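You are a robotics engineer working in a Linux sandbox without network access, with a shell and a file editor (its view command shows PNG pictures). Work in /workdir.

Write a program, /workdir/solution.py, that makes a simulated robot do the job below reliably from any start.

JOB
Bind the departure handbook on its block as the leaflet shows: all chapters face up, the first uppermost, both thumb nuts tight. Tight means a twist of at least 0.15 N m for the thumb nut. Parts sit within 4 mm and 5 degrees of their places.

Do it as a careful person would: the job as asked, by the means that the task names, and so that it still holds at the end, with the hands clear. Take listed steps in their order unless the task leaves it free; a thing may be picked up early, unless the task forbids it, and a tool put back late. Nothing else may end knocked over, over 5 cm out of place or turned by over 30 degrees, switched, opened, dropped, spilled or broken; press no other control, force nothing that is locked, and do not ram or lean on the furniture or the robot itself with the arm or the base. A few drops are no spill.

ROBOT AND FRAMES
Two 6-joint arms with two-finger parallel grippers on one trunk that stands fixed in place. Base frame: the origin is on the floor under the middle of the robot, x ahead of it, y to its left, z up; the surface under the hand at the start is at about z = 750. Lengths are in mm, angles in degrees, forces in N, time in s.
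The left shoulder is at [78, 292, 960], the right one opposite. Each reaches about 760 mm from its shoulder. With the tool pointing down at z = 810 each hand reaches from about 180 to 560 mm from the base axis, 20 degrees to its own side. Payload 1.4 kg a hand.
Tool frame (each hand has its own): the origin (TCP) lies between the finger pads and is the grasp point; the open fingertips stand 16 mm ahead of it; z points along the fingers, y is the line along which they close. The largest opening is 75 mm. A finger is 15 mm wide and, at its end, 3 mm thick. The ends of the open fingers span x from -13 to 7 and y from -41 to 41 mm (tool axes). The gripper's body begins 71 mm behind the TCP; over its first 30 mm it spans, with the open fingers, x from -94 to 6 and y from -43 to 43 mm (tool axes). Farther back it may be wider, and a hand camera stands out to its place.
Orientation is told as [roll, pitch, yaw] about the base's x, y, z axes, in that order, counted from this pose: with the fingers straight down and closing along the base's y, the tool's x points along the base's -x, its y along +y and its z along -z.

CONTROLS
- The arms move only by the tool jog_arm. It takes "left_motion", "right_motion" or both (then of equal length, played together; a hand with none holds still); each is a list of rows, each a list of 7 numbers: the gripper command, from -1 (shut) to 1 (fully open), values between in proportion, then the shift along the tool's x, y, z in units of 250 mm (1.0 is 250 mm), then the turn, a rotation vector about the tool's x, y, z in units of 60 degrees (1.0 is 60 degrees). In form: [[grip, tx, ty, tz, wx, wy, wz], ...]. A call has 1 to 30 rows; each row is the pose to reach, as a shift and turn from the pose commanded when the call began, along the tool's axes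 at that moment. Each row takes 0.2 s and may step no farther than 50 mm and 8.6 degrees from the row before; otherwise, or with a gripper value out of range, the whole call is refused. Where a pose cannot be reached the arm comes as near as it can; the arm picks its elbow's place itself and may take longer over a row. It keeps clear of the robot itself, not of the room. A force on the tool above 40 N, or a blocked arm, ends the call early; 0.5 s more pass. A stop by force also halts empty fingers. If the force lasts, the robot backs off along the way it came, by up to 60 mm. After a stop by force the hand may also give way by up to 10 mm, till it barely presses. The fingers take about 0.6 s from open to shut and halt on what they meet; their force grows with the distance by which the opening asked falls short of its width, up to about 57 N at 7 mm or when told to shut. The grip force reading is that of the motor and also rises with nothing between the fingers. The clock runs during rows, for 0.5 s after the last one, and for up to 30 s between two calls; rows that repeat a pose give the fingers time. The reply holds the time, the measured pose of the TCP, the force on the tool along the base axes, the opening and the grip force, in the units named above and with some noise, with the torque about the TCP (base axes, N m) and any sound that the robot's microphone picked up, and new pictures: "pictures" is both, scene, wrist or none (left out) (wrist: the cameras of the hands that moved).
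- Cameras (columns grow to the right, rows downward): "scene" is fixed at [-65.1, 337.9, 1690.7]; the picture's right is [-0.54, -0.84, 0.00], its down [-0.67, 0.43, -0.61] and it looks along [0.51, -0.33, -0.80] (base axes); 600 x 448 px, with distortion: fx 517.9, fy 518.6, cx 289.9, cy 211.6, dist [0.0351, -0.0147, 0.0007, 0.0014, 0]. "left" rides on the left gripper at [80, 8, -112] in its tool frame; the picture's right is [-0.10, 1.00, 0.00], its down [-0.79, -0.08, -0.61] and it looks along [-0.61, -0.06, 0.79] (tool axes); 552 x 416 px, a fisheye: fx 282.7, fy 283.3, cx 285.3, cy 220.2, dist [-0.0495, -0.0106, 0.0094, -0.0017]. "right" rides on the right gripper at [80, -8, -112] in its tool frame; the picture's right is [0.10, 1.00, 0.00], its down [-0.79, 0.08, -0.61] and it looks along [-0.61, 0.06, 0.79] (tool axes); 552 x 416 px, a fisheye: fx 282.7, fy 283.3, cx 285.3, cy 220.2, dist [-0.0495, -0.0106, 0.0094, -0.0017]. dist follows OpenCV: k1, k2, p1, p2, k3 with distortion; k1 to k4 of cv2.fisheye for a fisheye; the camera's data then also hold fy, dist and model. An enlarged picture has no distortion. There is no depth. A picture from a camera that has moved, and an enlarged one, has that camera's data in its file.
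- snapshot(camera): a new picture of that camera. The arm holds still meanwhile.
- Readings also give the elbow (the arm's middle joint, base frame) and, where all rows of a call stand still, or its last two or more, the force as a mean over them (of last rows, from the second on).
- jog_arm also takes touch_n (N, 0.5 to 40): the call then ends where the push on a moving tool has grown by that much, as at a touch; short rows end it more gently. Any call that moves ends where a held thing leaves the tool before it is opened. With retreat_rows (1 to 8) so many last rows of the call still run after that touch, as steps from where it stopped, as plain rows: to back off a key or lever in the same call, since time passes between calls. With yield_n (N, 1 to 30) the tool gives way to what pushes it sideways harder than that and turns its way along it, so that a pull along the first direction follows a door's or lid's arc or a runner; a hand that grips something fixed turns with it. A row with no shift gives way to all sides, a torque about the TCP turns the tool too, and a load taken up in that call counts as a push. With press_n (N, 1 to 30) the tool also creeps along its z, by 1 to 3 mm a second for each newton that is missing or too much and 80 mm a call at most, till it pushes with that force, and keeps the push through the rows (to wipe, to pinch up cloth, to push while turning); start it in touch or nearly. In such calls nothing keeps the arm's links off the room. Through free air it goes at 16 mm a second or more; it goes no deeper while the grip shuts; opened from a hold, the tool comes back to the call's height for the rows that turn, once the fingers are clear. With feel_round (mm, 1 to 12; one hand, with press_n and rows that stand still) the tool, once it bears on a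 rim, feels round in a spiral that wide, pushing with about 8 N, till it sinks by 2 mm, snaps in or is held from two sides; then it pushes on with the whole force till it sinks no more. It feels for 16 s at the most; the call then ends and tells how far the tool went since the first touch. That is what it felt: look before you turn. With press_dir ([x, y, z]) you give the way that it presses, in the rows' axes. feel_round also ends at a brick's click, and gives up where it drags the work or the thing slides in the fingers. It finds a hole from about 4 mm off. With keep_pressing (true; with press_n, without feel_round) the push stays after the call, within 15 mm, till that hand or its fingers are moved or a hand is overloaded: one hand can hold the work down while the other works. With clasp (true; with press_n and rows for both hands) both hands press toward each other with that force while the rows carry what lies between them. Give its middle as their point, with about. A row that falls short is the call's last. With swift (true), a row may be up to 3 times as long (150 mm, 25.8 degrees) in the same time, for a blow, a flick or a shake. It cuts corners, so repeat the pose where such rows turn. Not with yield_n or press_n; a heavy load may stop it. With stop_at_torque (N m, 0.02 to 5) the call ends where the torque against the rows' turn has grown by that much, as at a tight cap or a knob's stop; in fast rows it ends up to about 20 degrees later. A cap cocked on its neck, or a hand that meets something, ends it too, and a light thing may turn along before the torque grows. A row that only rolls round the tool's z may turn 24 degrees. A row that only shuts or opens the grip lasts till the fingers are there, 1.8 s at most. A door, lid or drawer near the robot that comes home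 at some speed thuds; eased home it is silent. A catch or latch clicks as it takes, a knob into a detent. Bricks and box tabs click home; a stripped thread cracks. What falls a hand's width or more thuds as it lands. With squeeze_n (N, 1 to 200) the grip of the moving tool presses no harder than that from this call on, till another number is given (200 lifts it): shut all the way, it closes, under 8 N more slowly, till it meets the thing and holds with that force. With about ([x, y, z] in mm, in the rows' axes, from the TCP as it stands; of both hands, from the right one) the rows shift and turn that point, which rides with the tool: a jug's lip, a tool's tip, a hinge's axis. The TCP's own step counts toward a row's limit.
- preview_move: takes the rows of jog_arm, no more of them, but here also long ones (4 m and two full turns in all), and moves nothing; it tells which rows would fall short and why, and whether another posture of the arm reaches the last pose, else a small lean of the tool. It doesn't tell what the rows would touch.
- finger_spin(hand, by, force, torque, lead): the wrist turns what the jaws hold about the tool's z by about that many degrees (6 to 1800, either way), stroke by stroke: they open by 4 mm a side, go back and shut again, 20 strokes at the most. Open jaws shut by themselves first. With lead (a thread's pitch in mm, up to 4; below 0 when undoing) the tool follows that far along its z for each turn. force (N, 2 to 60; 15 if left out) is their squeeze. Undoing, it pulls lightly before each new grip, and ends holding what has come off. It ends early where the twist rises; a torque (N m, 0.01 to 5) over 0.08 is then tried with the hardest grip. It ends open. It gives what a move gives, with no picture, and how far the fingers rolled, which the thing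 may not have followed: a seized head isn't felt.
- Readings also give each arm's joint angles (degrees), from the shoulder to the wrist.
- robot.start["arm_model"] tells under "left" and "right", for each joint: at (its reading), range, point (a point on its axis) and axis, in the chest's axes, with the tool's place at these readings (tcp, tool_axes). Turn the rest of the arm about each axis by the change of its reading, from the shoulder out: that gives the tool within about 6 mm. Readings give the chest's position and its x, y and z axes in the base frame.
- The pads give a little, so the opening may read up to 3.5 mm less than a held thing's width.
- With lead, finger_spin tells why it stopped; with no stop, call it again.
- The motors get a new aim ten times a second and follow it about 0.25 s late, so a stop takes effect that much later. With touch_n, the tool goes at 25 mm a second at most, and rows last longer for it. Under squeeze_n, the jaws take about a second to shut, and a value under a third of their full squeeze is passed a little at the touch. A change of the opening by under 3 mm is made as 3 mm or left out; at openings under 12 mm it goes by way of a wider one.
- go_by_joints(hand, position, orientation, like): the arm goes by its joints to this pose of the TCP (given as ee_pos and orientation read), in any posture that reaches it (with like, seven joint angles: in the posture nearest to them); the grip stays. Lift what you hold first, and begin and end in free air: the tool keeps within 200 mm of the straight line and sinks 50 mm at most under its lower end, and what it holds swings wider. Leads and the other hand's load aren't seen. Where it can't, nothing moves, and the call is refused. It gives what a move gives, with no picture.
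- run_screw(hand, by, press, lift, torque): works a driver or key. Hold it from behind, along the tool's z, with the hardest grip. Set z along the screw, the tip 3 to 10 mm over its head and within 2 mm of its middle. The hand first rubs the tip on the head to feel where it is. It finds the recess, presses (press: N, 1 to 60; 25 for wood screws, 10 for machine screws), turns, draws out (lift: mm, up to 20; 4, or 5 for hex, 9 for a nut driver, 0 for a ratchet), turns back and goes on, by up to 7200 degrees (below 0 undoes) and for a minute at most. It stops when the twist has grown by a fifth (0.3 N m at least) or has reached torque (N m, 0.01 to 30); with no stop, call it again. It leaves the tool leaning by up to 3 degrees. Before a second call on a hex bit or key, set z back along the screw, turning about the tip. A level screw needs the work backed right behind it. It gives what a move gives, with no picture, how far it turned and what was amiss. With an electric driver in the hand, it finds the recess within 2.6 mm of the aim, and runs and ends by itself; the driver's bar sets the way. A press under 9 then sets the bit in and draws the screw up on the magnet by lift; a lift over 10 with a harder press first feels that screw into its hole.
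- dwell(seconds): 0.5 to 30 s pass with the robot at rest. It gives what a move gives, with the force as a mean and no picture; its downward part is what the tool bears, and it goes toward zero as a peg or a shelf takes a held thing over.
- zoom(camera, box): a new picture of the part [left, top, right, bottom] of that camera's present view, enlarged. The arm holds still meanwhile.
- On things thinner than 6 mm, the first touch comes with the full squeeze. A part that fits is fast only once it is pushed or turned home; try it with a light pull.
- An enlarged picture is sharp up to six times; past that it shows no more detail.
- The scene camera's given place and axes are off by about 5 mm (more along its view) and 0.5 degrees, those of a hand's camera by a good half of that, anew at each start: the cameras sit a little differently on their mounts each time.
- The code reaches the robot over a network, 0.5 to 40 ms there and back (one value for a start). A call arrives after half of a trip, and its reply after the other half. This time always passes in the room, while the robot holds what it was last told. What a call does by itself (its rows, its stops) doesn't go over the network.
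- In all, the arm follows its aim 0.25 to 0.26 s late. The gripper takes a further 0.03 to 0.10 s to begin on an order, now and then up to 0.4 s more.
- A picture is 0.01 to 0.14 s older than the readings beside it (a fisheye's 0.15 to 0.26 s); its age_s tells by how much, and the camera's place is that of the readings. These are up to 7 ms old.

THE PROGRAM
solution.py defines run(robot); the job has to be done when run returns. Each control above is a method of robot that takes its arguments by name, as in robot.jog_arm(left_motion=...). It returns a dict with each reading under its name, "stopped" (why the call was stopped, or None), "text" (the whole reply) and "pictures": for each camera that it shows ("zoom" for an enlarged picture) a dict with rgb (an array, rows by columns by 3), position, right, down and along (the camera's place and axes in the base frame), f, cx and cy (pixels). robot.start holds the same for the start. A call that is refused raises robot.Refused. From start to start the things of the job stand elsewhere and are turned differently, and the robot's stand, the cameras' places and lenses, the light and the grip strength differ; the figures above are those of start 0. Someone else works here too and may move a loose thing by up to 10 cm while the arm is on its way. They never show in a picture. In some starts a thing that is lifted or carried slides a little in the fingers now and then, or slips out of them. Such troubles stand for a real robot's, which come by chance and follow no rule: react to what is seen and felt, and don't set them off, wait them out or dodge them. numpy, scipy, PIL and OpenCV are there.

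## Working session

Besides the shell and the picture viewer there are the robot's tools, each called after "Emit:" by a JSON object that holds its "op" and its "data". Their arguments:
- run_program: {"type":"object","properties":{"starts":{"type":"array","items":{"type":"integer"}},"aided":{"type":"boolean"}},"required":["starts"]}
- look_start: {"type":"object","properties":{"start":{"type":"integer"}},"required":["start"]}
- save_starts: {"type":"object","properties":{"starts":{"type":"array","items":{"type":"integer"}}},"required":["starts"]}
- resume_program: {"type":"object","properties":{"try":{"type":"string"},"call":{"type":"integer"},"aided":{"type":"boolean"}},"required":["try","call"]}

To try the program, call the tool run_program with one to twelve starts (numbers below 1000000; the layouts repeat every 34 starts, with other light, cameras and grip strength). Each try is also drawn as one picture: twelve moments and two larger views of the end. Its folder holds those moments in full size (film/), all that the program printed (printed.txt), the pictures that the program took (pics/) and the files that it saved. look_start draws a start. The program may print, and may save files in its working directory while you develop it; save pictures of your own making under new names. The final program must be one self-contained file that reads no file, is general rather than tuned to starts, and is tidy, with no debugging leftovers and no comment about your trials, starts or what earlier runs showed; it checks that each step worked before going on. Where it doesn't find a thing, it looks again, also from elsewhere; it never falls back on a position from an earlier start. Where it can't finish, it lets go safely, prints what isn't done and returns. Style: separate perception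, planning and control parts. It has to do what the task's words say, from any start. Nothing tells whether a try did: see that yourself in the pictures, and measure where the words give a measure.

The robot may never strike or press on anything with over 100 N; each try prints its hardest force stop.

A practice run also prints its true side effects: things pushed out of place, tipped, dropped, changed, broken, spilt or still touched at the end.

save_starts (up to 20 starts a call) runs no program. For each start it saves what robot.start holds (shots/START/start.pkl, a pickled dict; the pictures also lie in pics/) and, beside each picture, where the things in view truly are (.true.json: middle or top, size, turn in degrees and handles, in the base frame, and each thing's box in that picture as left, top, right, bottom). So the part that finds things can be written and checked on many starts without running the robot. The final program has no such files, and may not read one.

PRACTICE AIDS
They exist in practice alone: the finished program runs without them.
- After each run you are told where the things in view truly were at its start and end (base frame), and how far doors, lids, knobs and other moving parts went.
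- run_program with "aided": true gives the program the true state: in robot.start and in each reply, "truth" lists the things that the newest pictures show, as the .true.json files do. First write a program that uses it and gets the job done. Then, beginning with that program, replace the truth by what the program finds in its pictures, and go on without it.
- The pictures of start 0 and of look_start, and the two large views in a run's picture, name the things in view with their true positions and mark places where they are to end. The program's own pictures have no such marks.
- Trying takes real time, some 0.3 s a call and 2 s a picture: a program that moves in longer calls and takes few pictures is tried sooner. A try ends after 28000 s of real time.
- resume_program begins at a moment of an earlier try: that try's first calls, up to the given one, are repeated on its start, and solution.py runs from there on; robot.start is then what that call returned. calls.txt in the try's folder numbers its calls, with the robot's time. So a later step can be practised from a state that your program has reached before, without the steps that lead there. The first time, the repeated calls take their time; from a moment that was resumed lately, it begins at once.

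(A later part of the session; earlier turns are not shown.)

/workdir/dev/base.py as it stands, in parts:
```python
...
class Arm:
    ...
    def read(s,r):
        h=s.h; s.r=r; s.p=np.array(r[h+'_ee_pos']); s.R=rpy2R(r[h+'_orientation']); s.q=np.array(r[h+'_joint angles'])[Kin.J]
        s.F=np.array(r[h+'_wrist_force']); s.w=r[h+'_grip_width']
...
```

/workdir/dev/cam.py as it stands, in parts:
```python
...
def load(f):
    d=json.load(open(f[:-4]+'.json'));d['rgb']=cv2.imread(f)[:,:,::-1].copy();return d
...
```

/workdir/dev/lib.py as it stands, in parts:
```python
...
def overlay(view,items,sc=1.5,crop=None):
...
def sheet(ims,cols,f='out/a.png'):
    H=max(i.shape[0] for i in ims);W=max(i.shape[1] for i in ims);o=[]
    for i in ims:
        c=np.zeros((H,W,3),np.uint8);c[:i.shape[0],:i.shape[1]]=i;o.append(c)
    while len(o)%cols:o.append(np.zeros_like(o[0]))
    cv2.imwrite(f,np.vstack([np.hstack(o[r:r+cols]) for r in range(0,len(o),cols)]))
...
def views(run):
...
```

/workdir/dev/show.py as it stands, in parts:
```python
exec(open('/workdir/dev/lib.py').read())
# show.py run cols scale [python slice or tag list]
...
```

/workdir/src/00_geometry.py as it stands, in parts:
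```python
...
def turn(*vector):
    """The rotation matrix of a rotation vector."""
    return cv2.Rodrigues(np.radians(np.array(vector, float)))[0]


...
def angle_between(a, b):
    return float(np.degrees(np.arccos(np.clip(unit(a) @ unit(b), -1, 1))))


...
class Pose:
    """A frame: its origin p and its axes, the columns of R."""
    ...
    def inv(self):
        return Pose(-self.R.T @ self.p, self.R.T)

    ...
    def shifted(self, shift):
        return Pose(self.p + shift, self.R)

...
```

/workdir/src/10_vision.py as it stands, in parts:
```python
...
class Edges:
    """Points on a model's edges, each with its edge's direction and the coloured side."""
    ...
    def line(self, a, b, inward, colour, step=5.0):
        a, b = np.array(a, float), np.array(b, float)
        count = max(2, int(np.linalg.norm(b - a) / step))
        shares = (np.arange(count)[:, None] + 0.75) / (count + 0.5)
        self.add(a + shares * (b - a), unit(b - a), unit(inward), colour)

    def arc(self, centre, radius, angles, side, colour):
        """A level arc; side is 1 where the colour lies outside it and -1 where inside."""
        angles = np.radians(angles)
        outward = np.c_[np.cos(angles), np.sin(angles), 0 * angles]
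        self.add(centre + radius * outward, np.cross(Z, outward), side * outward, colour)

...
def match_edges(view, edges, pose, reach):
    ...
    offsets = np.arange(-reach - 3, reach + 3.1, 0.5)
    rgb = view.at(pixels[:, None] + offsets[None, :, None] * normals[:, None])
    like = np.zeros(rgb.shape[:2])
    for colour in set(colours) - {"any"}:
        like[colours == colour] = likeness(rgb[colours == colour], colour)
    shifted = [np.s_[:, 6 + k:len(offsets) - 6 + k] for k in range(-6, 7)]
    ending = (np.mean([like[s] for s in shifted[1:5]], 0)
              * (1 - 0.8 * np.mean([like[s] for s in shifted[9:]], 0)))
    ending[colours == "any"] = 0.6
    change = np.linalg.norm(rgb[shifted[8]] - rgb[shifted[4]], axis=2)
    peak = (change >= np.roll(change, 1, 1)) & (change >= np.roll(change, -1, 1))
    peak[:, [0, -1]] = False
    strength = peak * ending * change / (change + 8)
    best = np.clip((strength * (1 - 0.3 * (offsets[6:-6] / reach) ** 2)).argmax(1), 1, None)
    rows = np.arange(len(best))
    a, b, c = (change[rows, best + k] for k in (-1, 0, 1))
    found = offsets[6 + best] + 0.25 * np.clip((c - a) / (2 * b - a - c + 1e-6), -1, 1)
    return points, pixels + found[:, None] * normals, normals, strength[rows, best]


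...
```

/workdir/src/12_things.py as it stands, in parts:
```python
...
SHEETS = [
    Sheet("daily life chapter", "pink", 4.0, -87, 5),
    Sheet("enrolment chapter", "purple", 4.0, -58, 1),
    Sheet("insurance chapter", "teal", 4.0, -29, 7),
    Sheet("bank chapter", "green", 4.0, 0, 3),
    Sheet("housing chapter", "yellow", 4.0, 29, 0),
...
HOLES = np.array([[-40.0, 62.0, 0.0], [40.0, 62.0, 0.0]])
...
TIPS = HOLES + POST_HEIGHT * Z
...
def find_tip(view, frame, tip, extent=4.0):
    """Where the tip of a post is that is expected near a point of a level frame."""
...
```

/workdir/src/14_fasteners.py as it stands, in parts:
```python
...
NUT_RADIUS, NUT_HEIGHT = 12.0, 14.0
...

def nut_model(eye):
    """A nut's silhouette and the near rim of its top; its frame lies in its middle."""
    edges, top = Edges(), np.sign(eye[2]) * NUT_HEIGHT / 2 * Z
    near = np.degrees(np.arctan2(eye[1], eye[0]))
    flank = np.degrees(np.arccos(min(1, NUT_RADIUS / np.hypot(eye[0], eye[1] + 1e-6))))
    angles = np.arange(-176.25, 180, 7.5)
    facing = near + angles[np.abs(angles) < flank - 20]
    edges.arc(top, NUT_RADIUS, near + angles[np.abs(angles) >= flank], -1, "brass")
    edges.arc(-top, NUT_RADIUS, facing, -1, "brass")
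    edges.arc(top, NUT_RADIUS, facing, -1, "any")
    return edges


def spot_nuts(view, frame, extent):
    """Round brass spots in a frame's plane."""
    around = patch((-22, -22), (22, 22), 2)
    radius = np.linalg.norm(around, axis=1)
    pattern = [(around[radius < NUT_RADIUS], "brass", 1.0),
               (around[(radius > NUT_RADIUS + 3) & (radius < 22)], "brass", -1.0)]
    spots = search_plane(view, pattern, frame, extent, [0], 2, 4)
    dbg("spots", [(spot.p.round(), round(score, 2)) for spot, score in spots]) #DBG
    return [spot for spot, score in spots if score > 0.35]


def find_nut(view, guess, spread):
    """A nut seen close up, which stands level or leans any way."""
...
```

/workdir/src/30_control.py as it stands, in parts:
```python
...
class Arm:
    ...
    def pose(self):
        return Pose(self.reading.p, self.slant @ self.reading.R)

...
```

View /workdir/out/a.png

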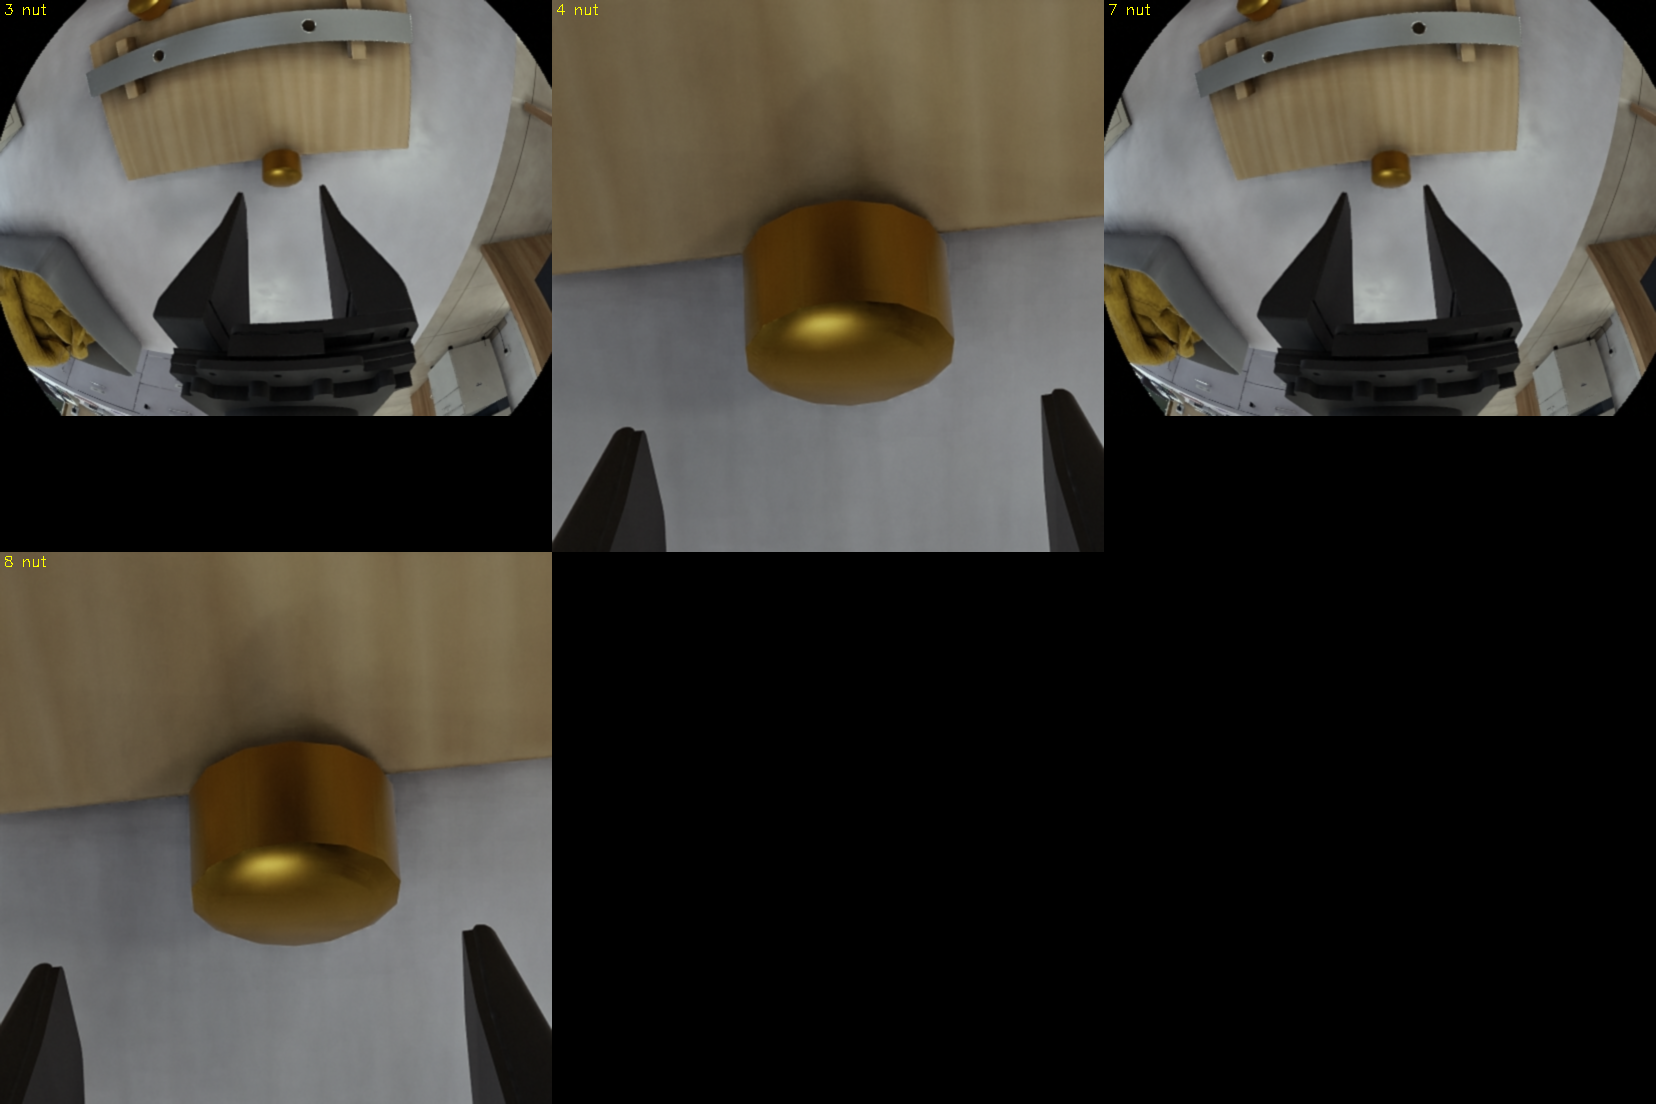

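```bash
cd /workdir && cat > dev/t9.py <<'EOF'
exec(open('/workdir/dev/lib.py').read())
ims=[]
for run in sys.argv[1:]:
    for i,v in enumerate(views(run)):
        if v.model is None and 'S' in v.n and v.tag in('nut','round','setdown','held','hover','align'):
            g=Pose(v.n['S'].p+np.random.randn(3)*[1.5,1.5,1])
            t=time.time();S,q=find_nut(v,g,3.0)
            print(run,i,v.tag,S.p,round(angle_between(S.R[:,2],Z)),round(q,2),'px/mm',round(v.focal[0]/np.linalg.norm(v.pose.p-S.p),1),round(time.time()-t,2))
            im=overlay(v,[(nut_model,S)],1,(S.p,(280,280)));cv2.putText(im,f'{i} {v.tag} {q:.2f}',(3,14),0,.5,(0,255,255));ims.append(im)
sheet(ims,6)
EOF
python3 dev/t9.py 024_start11 024_start16 024_start33
```

```text
024_start11 2 round [438.09 326.58 763.26] 30 0.88 px/mm 3.7 0.13
024_start11 4 nut [437.3  320.82 760.63] 44 0.42 px/mm 8.3 0.13
024_start11 6 round [438.34 324.57 763.43] 30 0.88 px/mm 3.7 0.14
024_start11 8 nut [437.44 320.74 758.87] 36 0.45 px/mm 8.2 0.14
024_start16 2 round [438.09 432.79 764.11] 34 0.75 px/mm 3.7 0.13
024_start16 4 nut [437.16 433.7  762.68] 38 0.45 px/mm 7.9 0.13
024_start16 6 setdown [467.48 387.81 791.11] 33 0.37 px/mm 9.3 0.13
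024_start16 8 nut [468.06 380.26 766.37] 2 0.91 px/mm 8.1 0.14
024_start16 10 held [399.84 170.37 864.73] 3 0.62 px/mm 9.4 0.13
024_start16 12 round [369.3  422.8  761.64] 45 0.73 px/mm 3.2 0.13
024_start16 15 round [369.98 423.12 763.59] 46 0.92 px/mm 4.4 0.14
024_start16 17 nut [368.09 424.56 766.62] 46 0.85 px/mm 8.2 0.15
024_start16 19 setdown [442.92 393.55 787.4 ] 8 0.48 px/mm 9.0 0.14
024_start16 21 nut [450.05 392.67 765.92] 2 0.86 px/mm 8.0 0.15
024_start16 23 held [468.73 166.92 863.14] 2 0.62 px/mm 9.4 0.14
024_start33 2 round [627.58 364.35 762.49] 27 0.72 px/mm 4.7 0.14
024_start33 4 nut [629.6  378.06 762.45] 32 0.54 px/mm 8.0 0.14
024_start33 6 setdown [488.19 357.03 785.64] 37 0.51 px/mm 10.1 0.12
```

View /workdir/out/a.png

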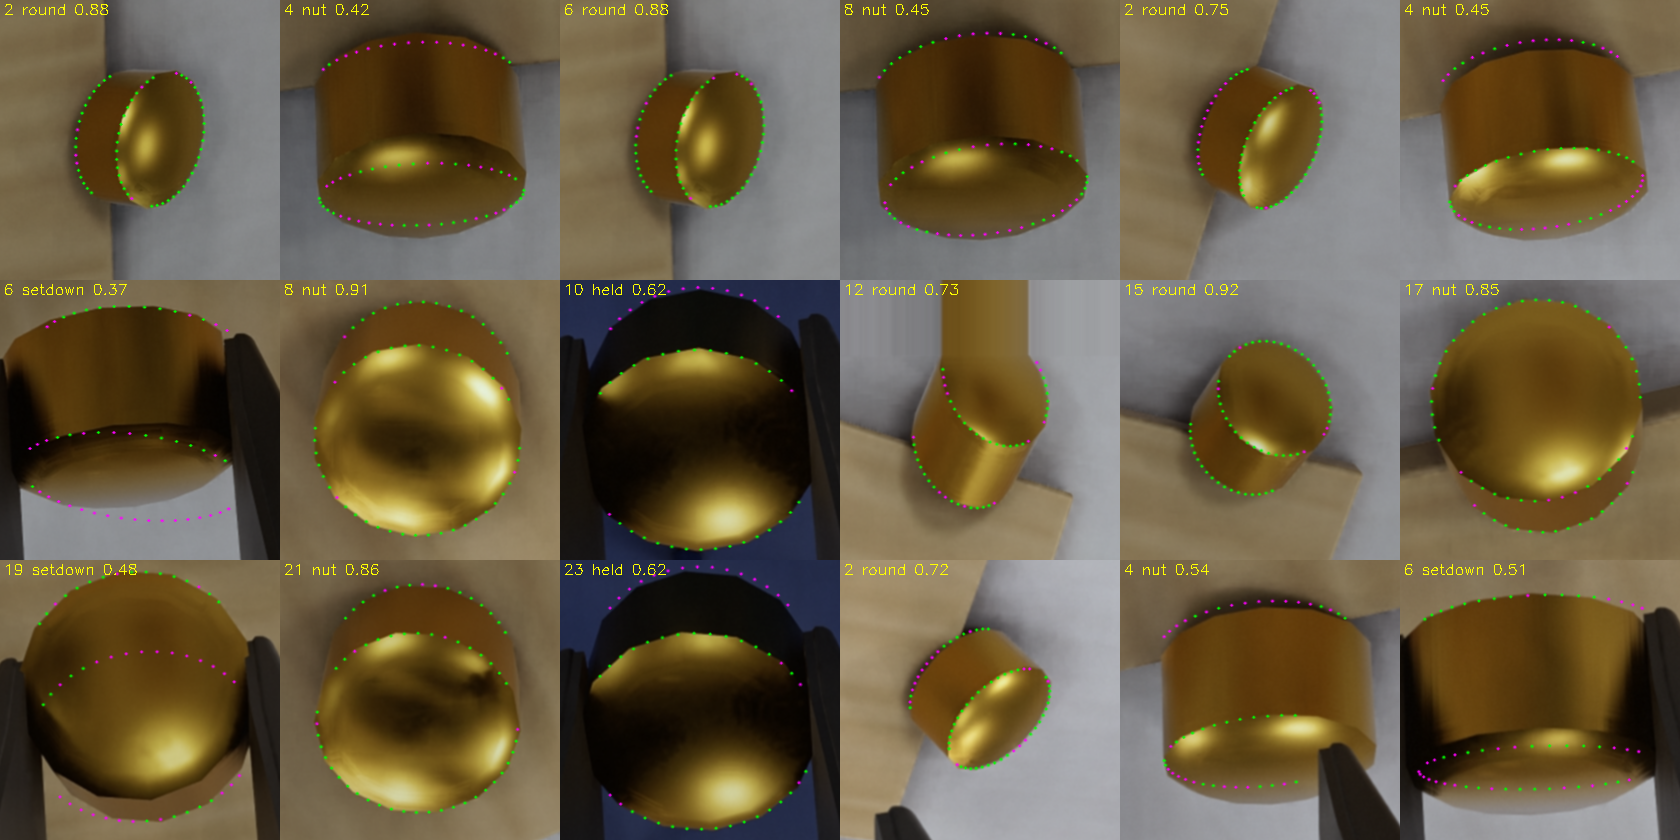

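```bash
cd /workdir && python3 - <<'EOF'
import re
p='src/14_fasteners.py';s=open(p).read()
a=s.index('def nut_model');b=s.index('def spot_nuts')
s=s[:a]+'''def nut_model(eye):
    """A nut's silhouette and the near rim of its top. It mirrors the room, so any colour counts."""
    edges, top = Edges(), np.sign(eye[2]) * NUT_HEIGHT / 2 * Z
    near = np.degrees(np.arctan2(eye[1], eye[0]))
    flank = np.degrees(np.arccos(min(1, NUT_RADIUS / np.hypot(eye[0], eye[1] + 1e-6))))
    angles = np.arange(-176.25, 180, 7.5)
    edges.arc(top, NUT_RADIUS, near + angles, -1, "any")
    edges.arc(-top, NUT_RADIUS, near + angles[np.abs(angles) < flank - 10], -1, "any")
    if np.hypot(eye[0], eye[1]) > 0.7 * abs(eye[2]):
        for side in (-1, 1):
            outward = turn(0, 0, near + side * flank) @ X
            edges.line(NUT_RADIUS * outward - top, NUT_RADIUS * outward + top, -outward, "any", 2.0)
    return edges


'''+s[b:]
open(p,'w').write(s)
p='src/10_vision.py';s=open(p).read()
s=s.replace('''    ending[colours == "any"] = 0.6
    change = np.linalg.norm(rgb[shifted[8]] - rgb[shifted[4]], axis=2)
''','''    change = np.linalg.norm(rgb[shifted[8]] - rgb[shifted[4]], axis=2)
    ending[colours == "any"] = (change / (change + 12))[colours == "any"]
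''')
open(p,'w').write(s)
EOF
python3 dev/t9.py 024_start11 024_start16 024_start33
```

```text
024_start11 2 round [438.21 326.67 762.84] 30 0.85 px/mm 3.7 0.14
024_start11 4 nut [437.42 321.05 760.47] 36 0.57 px/mm 8.3 0.13
024_start11 6 round [438.4  324.58 763.35] 30 0.87 px/mm 3.7 0.13
024_start11 8 nut [437.43 320.41 760.35] 35 0.62 px/mm 8.3 0.12
024_start16 2 round [437.81 432.62 765.09] 34 0.78 px/mm 3.7 0.12
024_start16 4 nut [436.32 432.92 766.08] 35 0.72 px/mm 8.0 0.13
024_start16 6 setdown [467.51 386.08 791.36] 36 0.44 px/mm 9.4 0.12
024_start16 8 nut [468.   380.21 766.46] 2 0.85 px/mm 8.1 0.13
024_start16 10 held [400.16 171.18 863.7 ] 4 0.81 px/mm 9.3 0.12
024_start16 12 round [369.23 422.4  763.74] 45 0.69 px/mm 3.3 0.12
024_start16 15 round [369.55 422.66 765.95] 47 0.78 px/mm 4.4 0.13
024_start16 17 nut [368.11 424.55 766.57] 46 0.85 px/mm 8.2 0.13
024_start16 19 setdown [438.45 397.5  791.94] 21 0.36 px/mm 9.4 0.12
024_start16 21 nut [450.02 392.66 765.97] 2 0.78 px/mm 8.0 0.12
024_start16 23 held [469.14 168.19 861.48] 2 0.87 px/mm 9.2 0.12
024_start33 2 round [627.23 364.04 763.01] 28 0.7 px/mm 4.7 0.13
024_start33 4 nut [630.22 379.65 762.48] 26 0.65 px/mm 8.0 0.12
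024_start33 6 setdown [490.24 355.76 785.87] 32 0.43 px/mm 10.1 0.12
```

View /workdir/out/a.png

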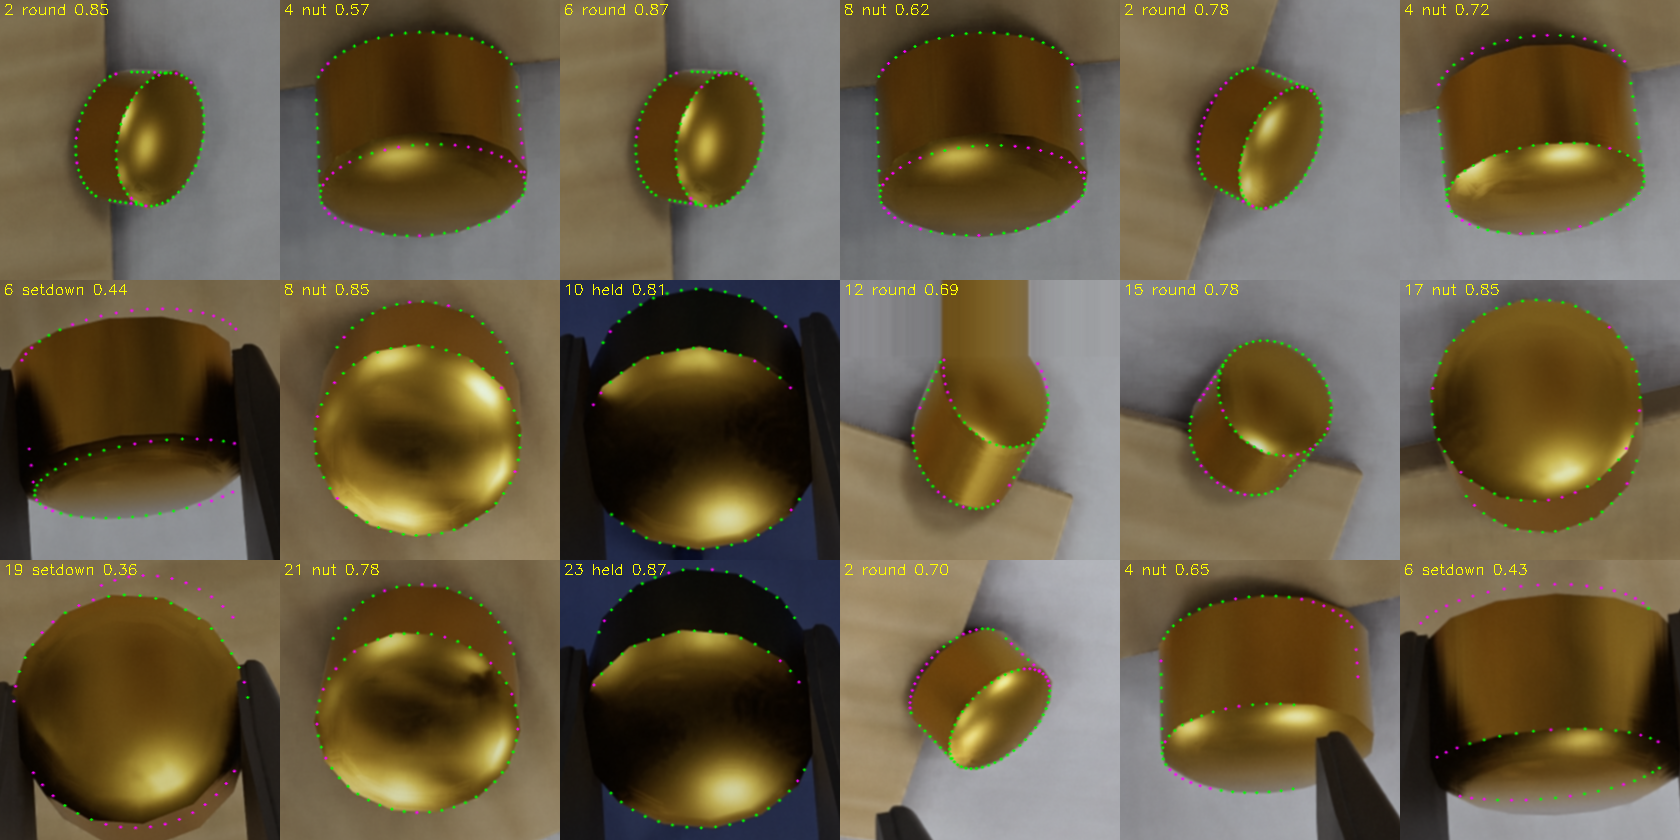

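```bash
cd /workdir && cat > dev/t10.py <<'EOF'
exec(open('/workdir/dev/lib.py').read())
for run in sys.argv[1:]:
    print(run)
    for i,v in enumerate(views(run)):
        if v.tag=='posts':
            book=v.n['book']
            tips,sc=zip(*(find_tip(v,book,t) for t in TIPS));span=np.linalg.norm(tips[1]-tips[0]);eye=book.inv@v.pose.p
            t=eye+(np.mean(tips,0)-eye)*80/span
            print(' posts: book z',round(book.p[2],1),'span',round(span,2),'-> book z',round((book@t)[2]-46,1),np.round(sc,2),end='')
        if v.tag=='check':
            k=v.n['k'];print('   lies z',round((v.n['S']@HOLES.mean(0))[2]-4*k-SHEETS[k].thickness/2,1))
EOF
python3 dev/t10.py 012_start2 012_start15 013_start3; grep -E "lies|down" runs/013_start3/log.txt | cut -c1-90; cat runs/024_start33/log.txt | cut -c1-170 | tail -14
```

```text
012_start2
down 44.8 [-0.9 -1.2 -4.5] [-9.8 1.7 0.3] 0.97 bias [0.9 1.7 4.3] [1.2 -0.4 -1. ]
lies [-1.4 -1.2 2.4] [-1.3 1.2 -0.9] 0.94
down 97.3 [-1.1 -0.4 -0.9] [-8.9 0.9 0.5] 0.98 bias [-2. 4.3 5.3] [1.1 -0.2 -0.7]
down 103.4 [-0.1 -1.2 -4.1] [-9.3 1.5 0.3] 0.94 bias [-2. 4.4 5. ] [1.2 -0.3 -0.6]
lies [-1.8 -0.7 -0.4] [-0.4 0.5 -1.1] 0.98
down 148.3 [-0.5 -1.4 -5.1] [-9.6 1.7 0.1] 0.93 bias [-2.7 4.8 4.9] [1.3 -0.1 0.1]
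lies [-1.4 -1.3 -0.3] [-0.2 0.6 -0.7] 0.98
down 195.3 [-0.2 -1.3 -5.7] [-9.8 1.8 0.1] 0.92 bias [-0.9 4.3 5. ] [1.3 -0.4 -0.4]
lies [-1.3 -1.3 0.4] [0.3 0.3 -0.6] 0.98
down 242.8 [-1. -1.2 -5.9] [-9.9 1.7 0.1] 0.97 bias [0.9 2. 5.2] [1.2 -0.4 -0.6]
lies [-1.7 -0.9 -0.3] [-0. 0.2 -0.8] 0.99
down 288.9 [-1.1 -0.3 -0.1] [-8.6 1.2 0.5] 0.97 bias [-2.5 4.4 4.7] [1.2 -0.3 -0.2]
down 296.6 [-0.9 -1.5 -7.3] [-9.6 2. 0.3] 0.91 bias [-1.8 3.7 4.7] [1.3 -0.3 -0.3]
lies [-1.3 -0.7 0.7] [-0.4 0.6 -0.6] 0.94
down 348.2 [-0.4 -1.7 -6.3] [-9.8 2.1 0.2] 0.87 bias [0.7 2.3 5.1] [1.3 -0.5 -0.6]
lies [-1.4 -0.7 0.2] [-0.3 0.8 -0.8] 0.89
down 395.2 [-1. -1.5 -6.2] [-9.2 2.1 -0.1] 0.94 bias [4.4 2.9 5.2] [1. 0.1 0.4]
lies [-1.9 -1.2 -0.2] [0.3 -0.2 -0.8] 0.85
calibrate left [0.92 0.99 1.02] [-2.5 -0.6 3.9] [0.1 0.1 -0.1] 0.97
book [500.5 109.9 811.9] [-0. 0. -3.6] 0.98 [-0.76 1.78 0. ]
board [557.8 317.4 757.8] [0.5 1. -14.4] 0.86
spots [(array([628., 364., 761.]), 0.91), (array([556., 334., 761.]), 0.87), (array([602., 262., 761.]), 0.18), (array([614., 174., 761.]), 0.18)]
nut [627.7 364.3 762.2] [-7.8 32.9 123.2] 0.73
spots [(array([630., 376., 762.]), 0.8), (array([612., 348., 762.]), -0.03), (array([644., 348., 762.]), -0.03), (array([612., 348., 762.]), -1.0)]
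nut [629.9 378.2 761.9] [9.2 49.2 171. ] 0.57 yaw 61.69 lean 13.5
trim [0.1 2.5 -3.4 0.2 0.5 0. ] [-0.16 0.36 -0. -0.29 0.26 0. ] [-0.09 0.66 -1.24 1.01 0.11 0.05]
trim [1.7 1.6 -2.6 0.2 0.1 -0.1] [0. 0. 0.6 -0.93 0.32 0. ] [0.18 0.13 -0.51 -0.09 0.29 0.07]
trim [-0.5 2.1 -3.8 -0.2 0.5 -0.1] [-0.22 0.41 0. -0.21 0. 0. ] [-0.16 0.2 -0.27 0.33 -0.18 0. ]
trim [0.7 1.3 -3.1 0. 0.2 -0.2] [-0.1 -0. 0.72 -0.81 0. -0.13] [0.06 -0.19 0.54 -1.76 0.04 0.07]
shut 23.7 [-2.8 -6.5 -3.3] [1.4 -1.1 -0.2]
held [-1. 1.3 10.8] [-3.7 43.3 -4.6] 0.54Traceback (most recent call last):
  File "/workdir/dev/t10.py", line 6, in <module>
    book=v.n['book']
         ~~~^^^^^^^^
KeyError: 'book'
```

```bash
cd /workdir && cat > dev/t10.py <<'EOF'
exec(open('/workdir/dev/lib.py').read())
for run in sys.argv[1:]:
    print(run);V=views(run)
    for i,v in enumerate(V):
        if v.tag=='posts' and v.model is None:
            book=next(w.n['book'] for w in V[i:] if 'book' in w.n)
            tips,sc=zip(*(find_tip(v,book,t) for t in TIPS));span=np.linalg.norm(tips[1]-tips[0]);eye=book.inv@v.pose.p
            t=eye+(np.mean(tips,0)-eye)*80/span
            print(' posts: book z',round(book.p[2],1),'span',round(span,2),'-> book z',round((book@t)[2]-46,1),np.round(sc,2),end='')
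        if v.tag=='check':
            k=v.n['k'];print('   lies z',round((v.n['S']@HOLES.mean(0))[2]-4*k-SHEETS[k].thickness/2,1))
EOF
python3 dev/t10.py 012_start2 012_start15 013_start3
```

```text
012_start2
 posts: book z 814.5 span 79.25 -> book z 812.5 [1.3  1.31]   lies z 812.5
 posts: book z 814.5 span 79.25 -> book z 812.5 [1.06 1.16]   lies z 812.6
 posts: book z 814.5 span 79.55 -> book z 813.3 [1.07 1.26]   lies z 812.8
 posts: book z 814.5 span 79.1 -> book z 812.1 [1.15 1.26]   lies z 811.8
 posts: book z 814.5 span 79.25 -> book z 812.5 [1.14 1.27]   lies z 813.0
 posts: book z 814.5 span 78.95 -> book z 811.7 [1.01 1.17]   lies z 813.2
 posts: book z 814.5 span 78.95 -> book z 811.7 [1.01 1.24]   lies z 812.5
012_start15
 posts: book z 817.3 span 79.25 -> book z 815.3 [1.26 1.28]   lies z 815.3
 posts: book z 817.3 span 79.4 -> book z 815.7 [1.04 1.03]   lies z 815.3
 posts: book z 817.3 span 79.1 -> book z 814.9 [1.12 1.2 ]   lies z 815.2
 posts: book z 817.3 span 79.25 -> book z 815.3 [1.16 1.21]   lies z 816.4
 posts: book z 817.3 span 79.25 -> book z 815.3 [1.19 1.23]   lies z 815.4
 posts: book z 817.3 span 78.95 -> book z 814.4 [1. 1.]   lies z 815.4
 posts: book z 817.3 span 78.8 -> book z 814.0 [1.01 1.04]   lies z 815.0
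013_start3
 posts: book z 811.2 span 79.85 -> book z 810.8 [1.25 1.26]   lies z 812.2
 posts: book z 811.7 span 80.0 -> book z 811.7 [1.09 1.08]   lies z 810.9
 posts: book z 811.3 span 79.7 -> book z 810.5 [1.08 1.21]   lies z 810.8
 posts: book z 811.1 span 80.0 -> book z 811.1 [1.14 1.19]   lies z 811.7
 posts: book z 811.4 span 79.85 -> book z 810.9 [1.16 1.22]   lies z 811.0
 posts: book z 811.2 span 79.55 -> book z 809.9 [1.03 1.08]   lies z 811.4
 posts: book z 811.3 span 79.55 -> book z 810.1 [1.03 1.09]   lies z 811.2
 posts: book z 811.2 span 79.7 -> book z 810.4 [1.16 1.23]   lies z 811.3
```

```bash
cd /workdir && python3 - <<'EOF'
import json
d=json.load(open('shots/3/pics/000_scene.true.json'))
print(d.keys())
for t in d['things']: print({k:v for k,v in t.items() if k!='box'})
EOF
ls runs/013_start5; cat runs/013_start5/printed.txt; grep -n -E "REPLY|=====|shut" runs/013_start5/log.txt | cut -c1-200; tail -5 runs/013_start5/calls.txt | cut -c1-200;  tail -5 runs/006_start5/calls.txt | cut -c1-200; tail -12 runs/006_start5/printed.txt | cut -c1-200
```

```text
dict_keys(['time_s', 'things'])
{'name': 'daily life chapter', 'centre': [397.0, -349.0, 835.0], 'size': [159.0, 210.0, 4.0], 'yaw': 122.0, 'tilt': 90, 'foot_top_z': [756.0, 915.0]}
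{'name': 'enrolment chapter', 'centre': [418.0, -230.0, 835.0], 'size': [159.0, 210.0, 4.0], 'yaw': 111.0, 'tilt': 90, 'foot_top_z': [756.0, 915.0]}
{'name': 'insurance chapter', 'centre': [386.0, -408.0, 835.0], 'size': [159.0, 210.0, 4.0], 'yaw': 97.0, 'tilt': 90, 'foot_top_z': [756.0, 915.0]}
{'name': 'bank chapter', 'centre': [407.0, -290.0, 835.0], 'size': [159.0, 210.0, 4.0], 'yaw': 80.0, 'tilt': 90, 'foot_top_z': [756.0, 915.0]}
{'name': 'housing chapter', 'centre': [423.0, -201.0, 835.0], 'size': [159.0, 210.0, 4.0], 'yaw': 63.0, 'tilt': 90, 'foot_top_z': [756.0, 915.0]}
{'name': 'flight chapter', 'centre': [392.0, -378.0, 835.0], 'size': [159.0, 210.0, 4.0], 'yaw': 49.0, 'tilt': 90, 'foot_top_z': [756.0, 915.0]}
{'name': 'visa chapter', 'centre': [412.0, -260.0, 835.0], 'size': [159.0, 210.0, 4.0], 'yaw': 38.0, 'tilt': 90, 'foot_top_z': [756.0, 915.0]}
{'name': 'front cover', 'centre': [402.0, -319.0, 830.0], 'size': [148.0, 210.0, 3.0], 'yaw': 80.0, 'tilt': 90, 'foot_top_z': [756.0, 904.0]}
{'name': 'clamping strip', 'centre': [429.0, 274.0, 772.0], 'size': [18.0, 190.0, 4.0], 'yaw': -95.0, 'tilt': 0, 'foot_top_z': [770.0, 774.0]}
{'name': 'thumb nut', 'centre': [352.0, 379.0, 757.0], 'size': [25.0, 25.0, 14.0], 'yaw': -149.0, 'tilt': 0, 'foot_top_z': [750.0, 764.0]}
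{'name': 'thumb nut', 'centre': [497.0, 376.0, 757.0], 'size': [25.0, 25.0, 14.0], 'yaw': -158.0, 'tilt': 0, 'foot_top_z': [750.0, 764.0]}
{'name': 'back cover', 'centre': [408.0, 119.0, 835.0], 'size': [148.0, 210.0, 50.0], 'yaw': -90.0, 'tilt': 0, 'foot_top_z': [810.0, 859.0]}
{'name': 'binding block', 'centre': [408.0, 120.0, 782.0], 'size': [164.0, 228.0, 63.0], 'yaw': -90.0, 'tilt': 0, 'foot_top_z': [750.0, 813.0]}
{'name': 'chapter sorter', 'centre': [405.0, -305.0, 778.0], 'size': [250.0, 230.0, 56.0], 'yaw': -100.0, 'tilt': 0, 'foot_top_z': [750.0, 806.0]}
{'name': 'fastener board', 'centre': [431.0, 299.0, 760.0], 'size': [110.0, 200.0, 20.0], 'yaw': -95.0, 'tilt': 0, 'foot_top_z': [750.0, 770.0]}
calls.txt
film
film.png
log.txt
pics
plays.pkl
printed.txt
solution.py
views.pkl
Not done: stopped in row 7 (right hand): the held thing left the tool; the commanded pose is now the measured one
6:===== daily life chapter 8.6
10:shut 3.5 [1.5 -0.9 0.1]
32:===== enrolment chapter 64.6
36:shut 3.5 [0.5 0.7 -0.2]
46:===== insurance chapter 103.7
50:shut 3.5 [2.1 -0.6 -0.9]
51:REPLY 119.8 stopped in row 7 (right hand): the held thing left the tool; the commanded pose is now the measured one
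69 115.9 s jog_arm
70 117.2 s jog_arm
71 119.8 s jog_arm
72 120.8 s dwell
73 121.5 s go_by_joints
27 30.4 s snapshot
28 30.4 s snapshot
29 30.5 s snapshot
30 31.6 s jog_arm
31 32.6 s dwell
                   ~~~~~~^^^^^^^^^^
  File "solution.py", line 70, in settle
    A.play([A.K.fk(c+0.8*(qs-q))])
    ~~~~~~^^^^^^^^^^^^^^^^^^^^^^^^
  File "solution.py", line 51, in play
    r=s.robot.jog_arm(**{s.h+'_motion':[[float(v) for v in s.row(*c)] for c in ch]},**kw)
           ~~~~~~~~~~~~^^
Refused: row 1 steps farther than a row can; nothing moved
```

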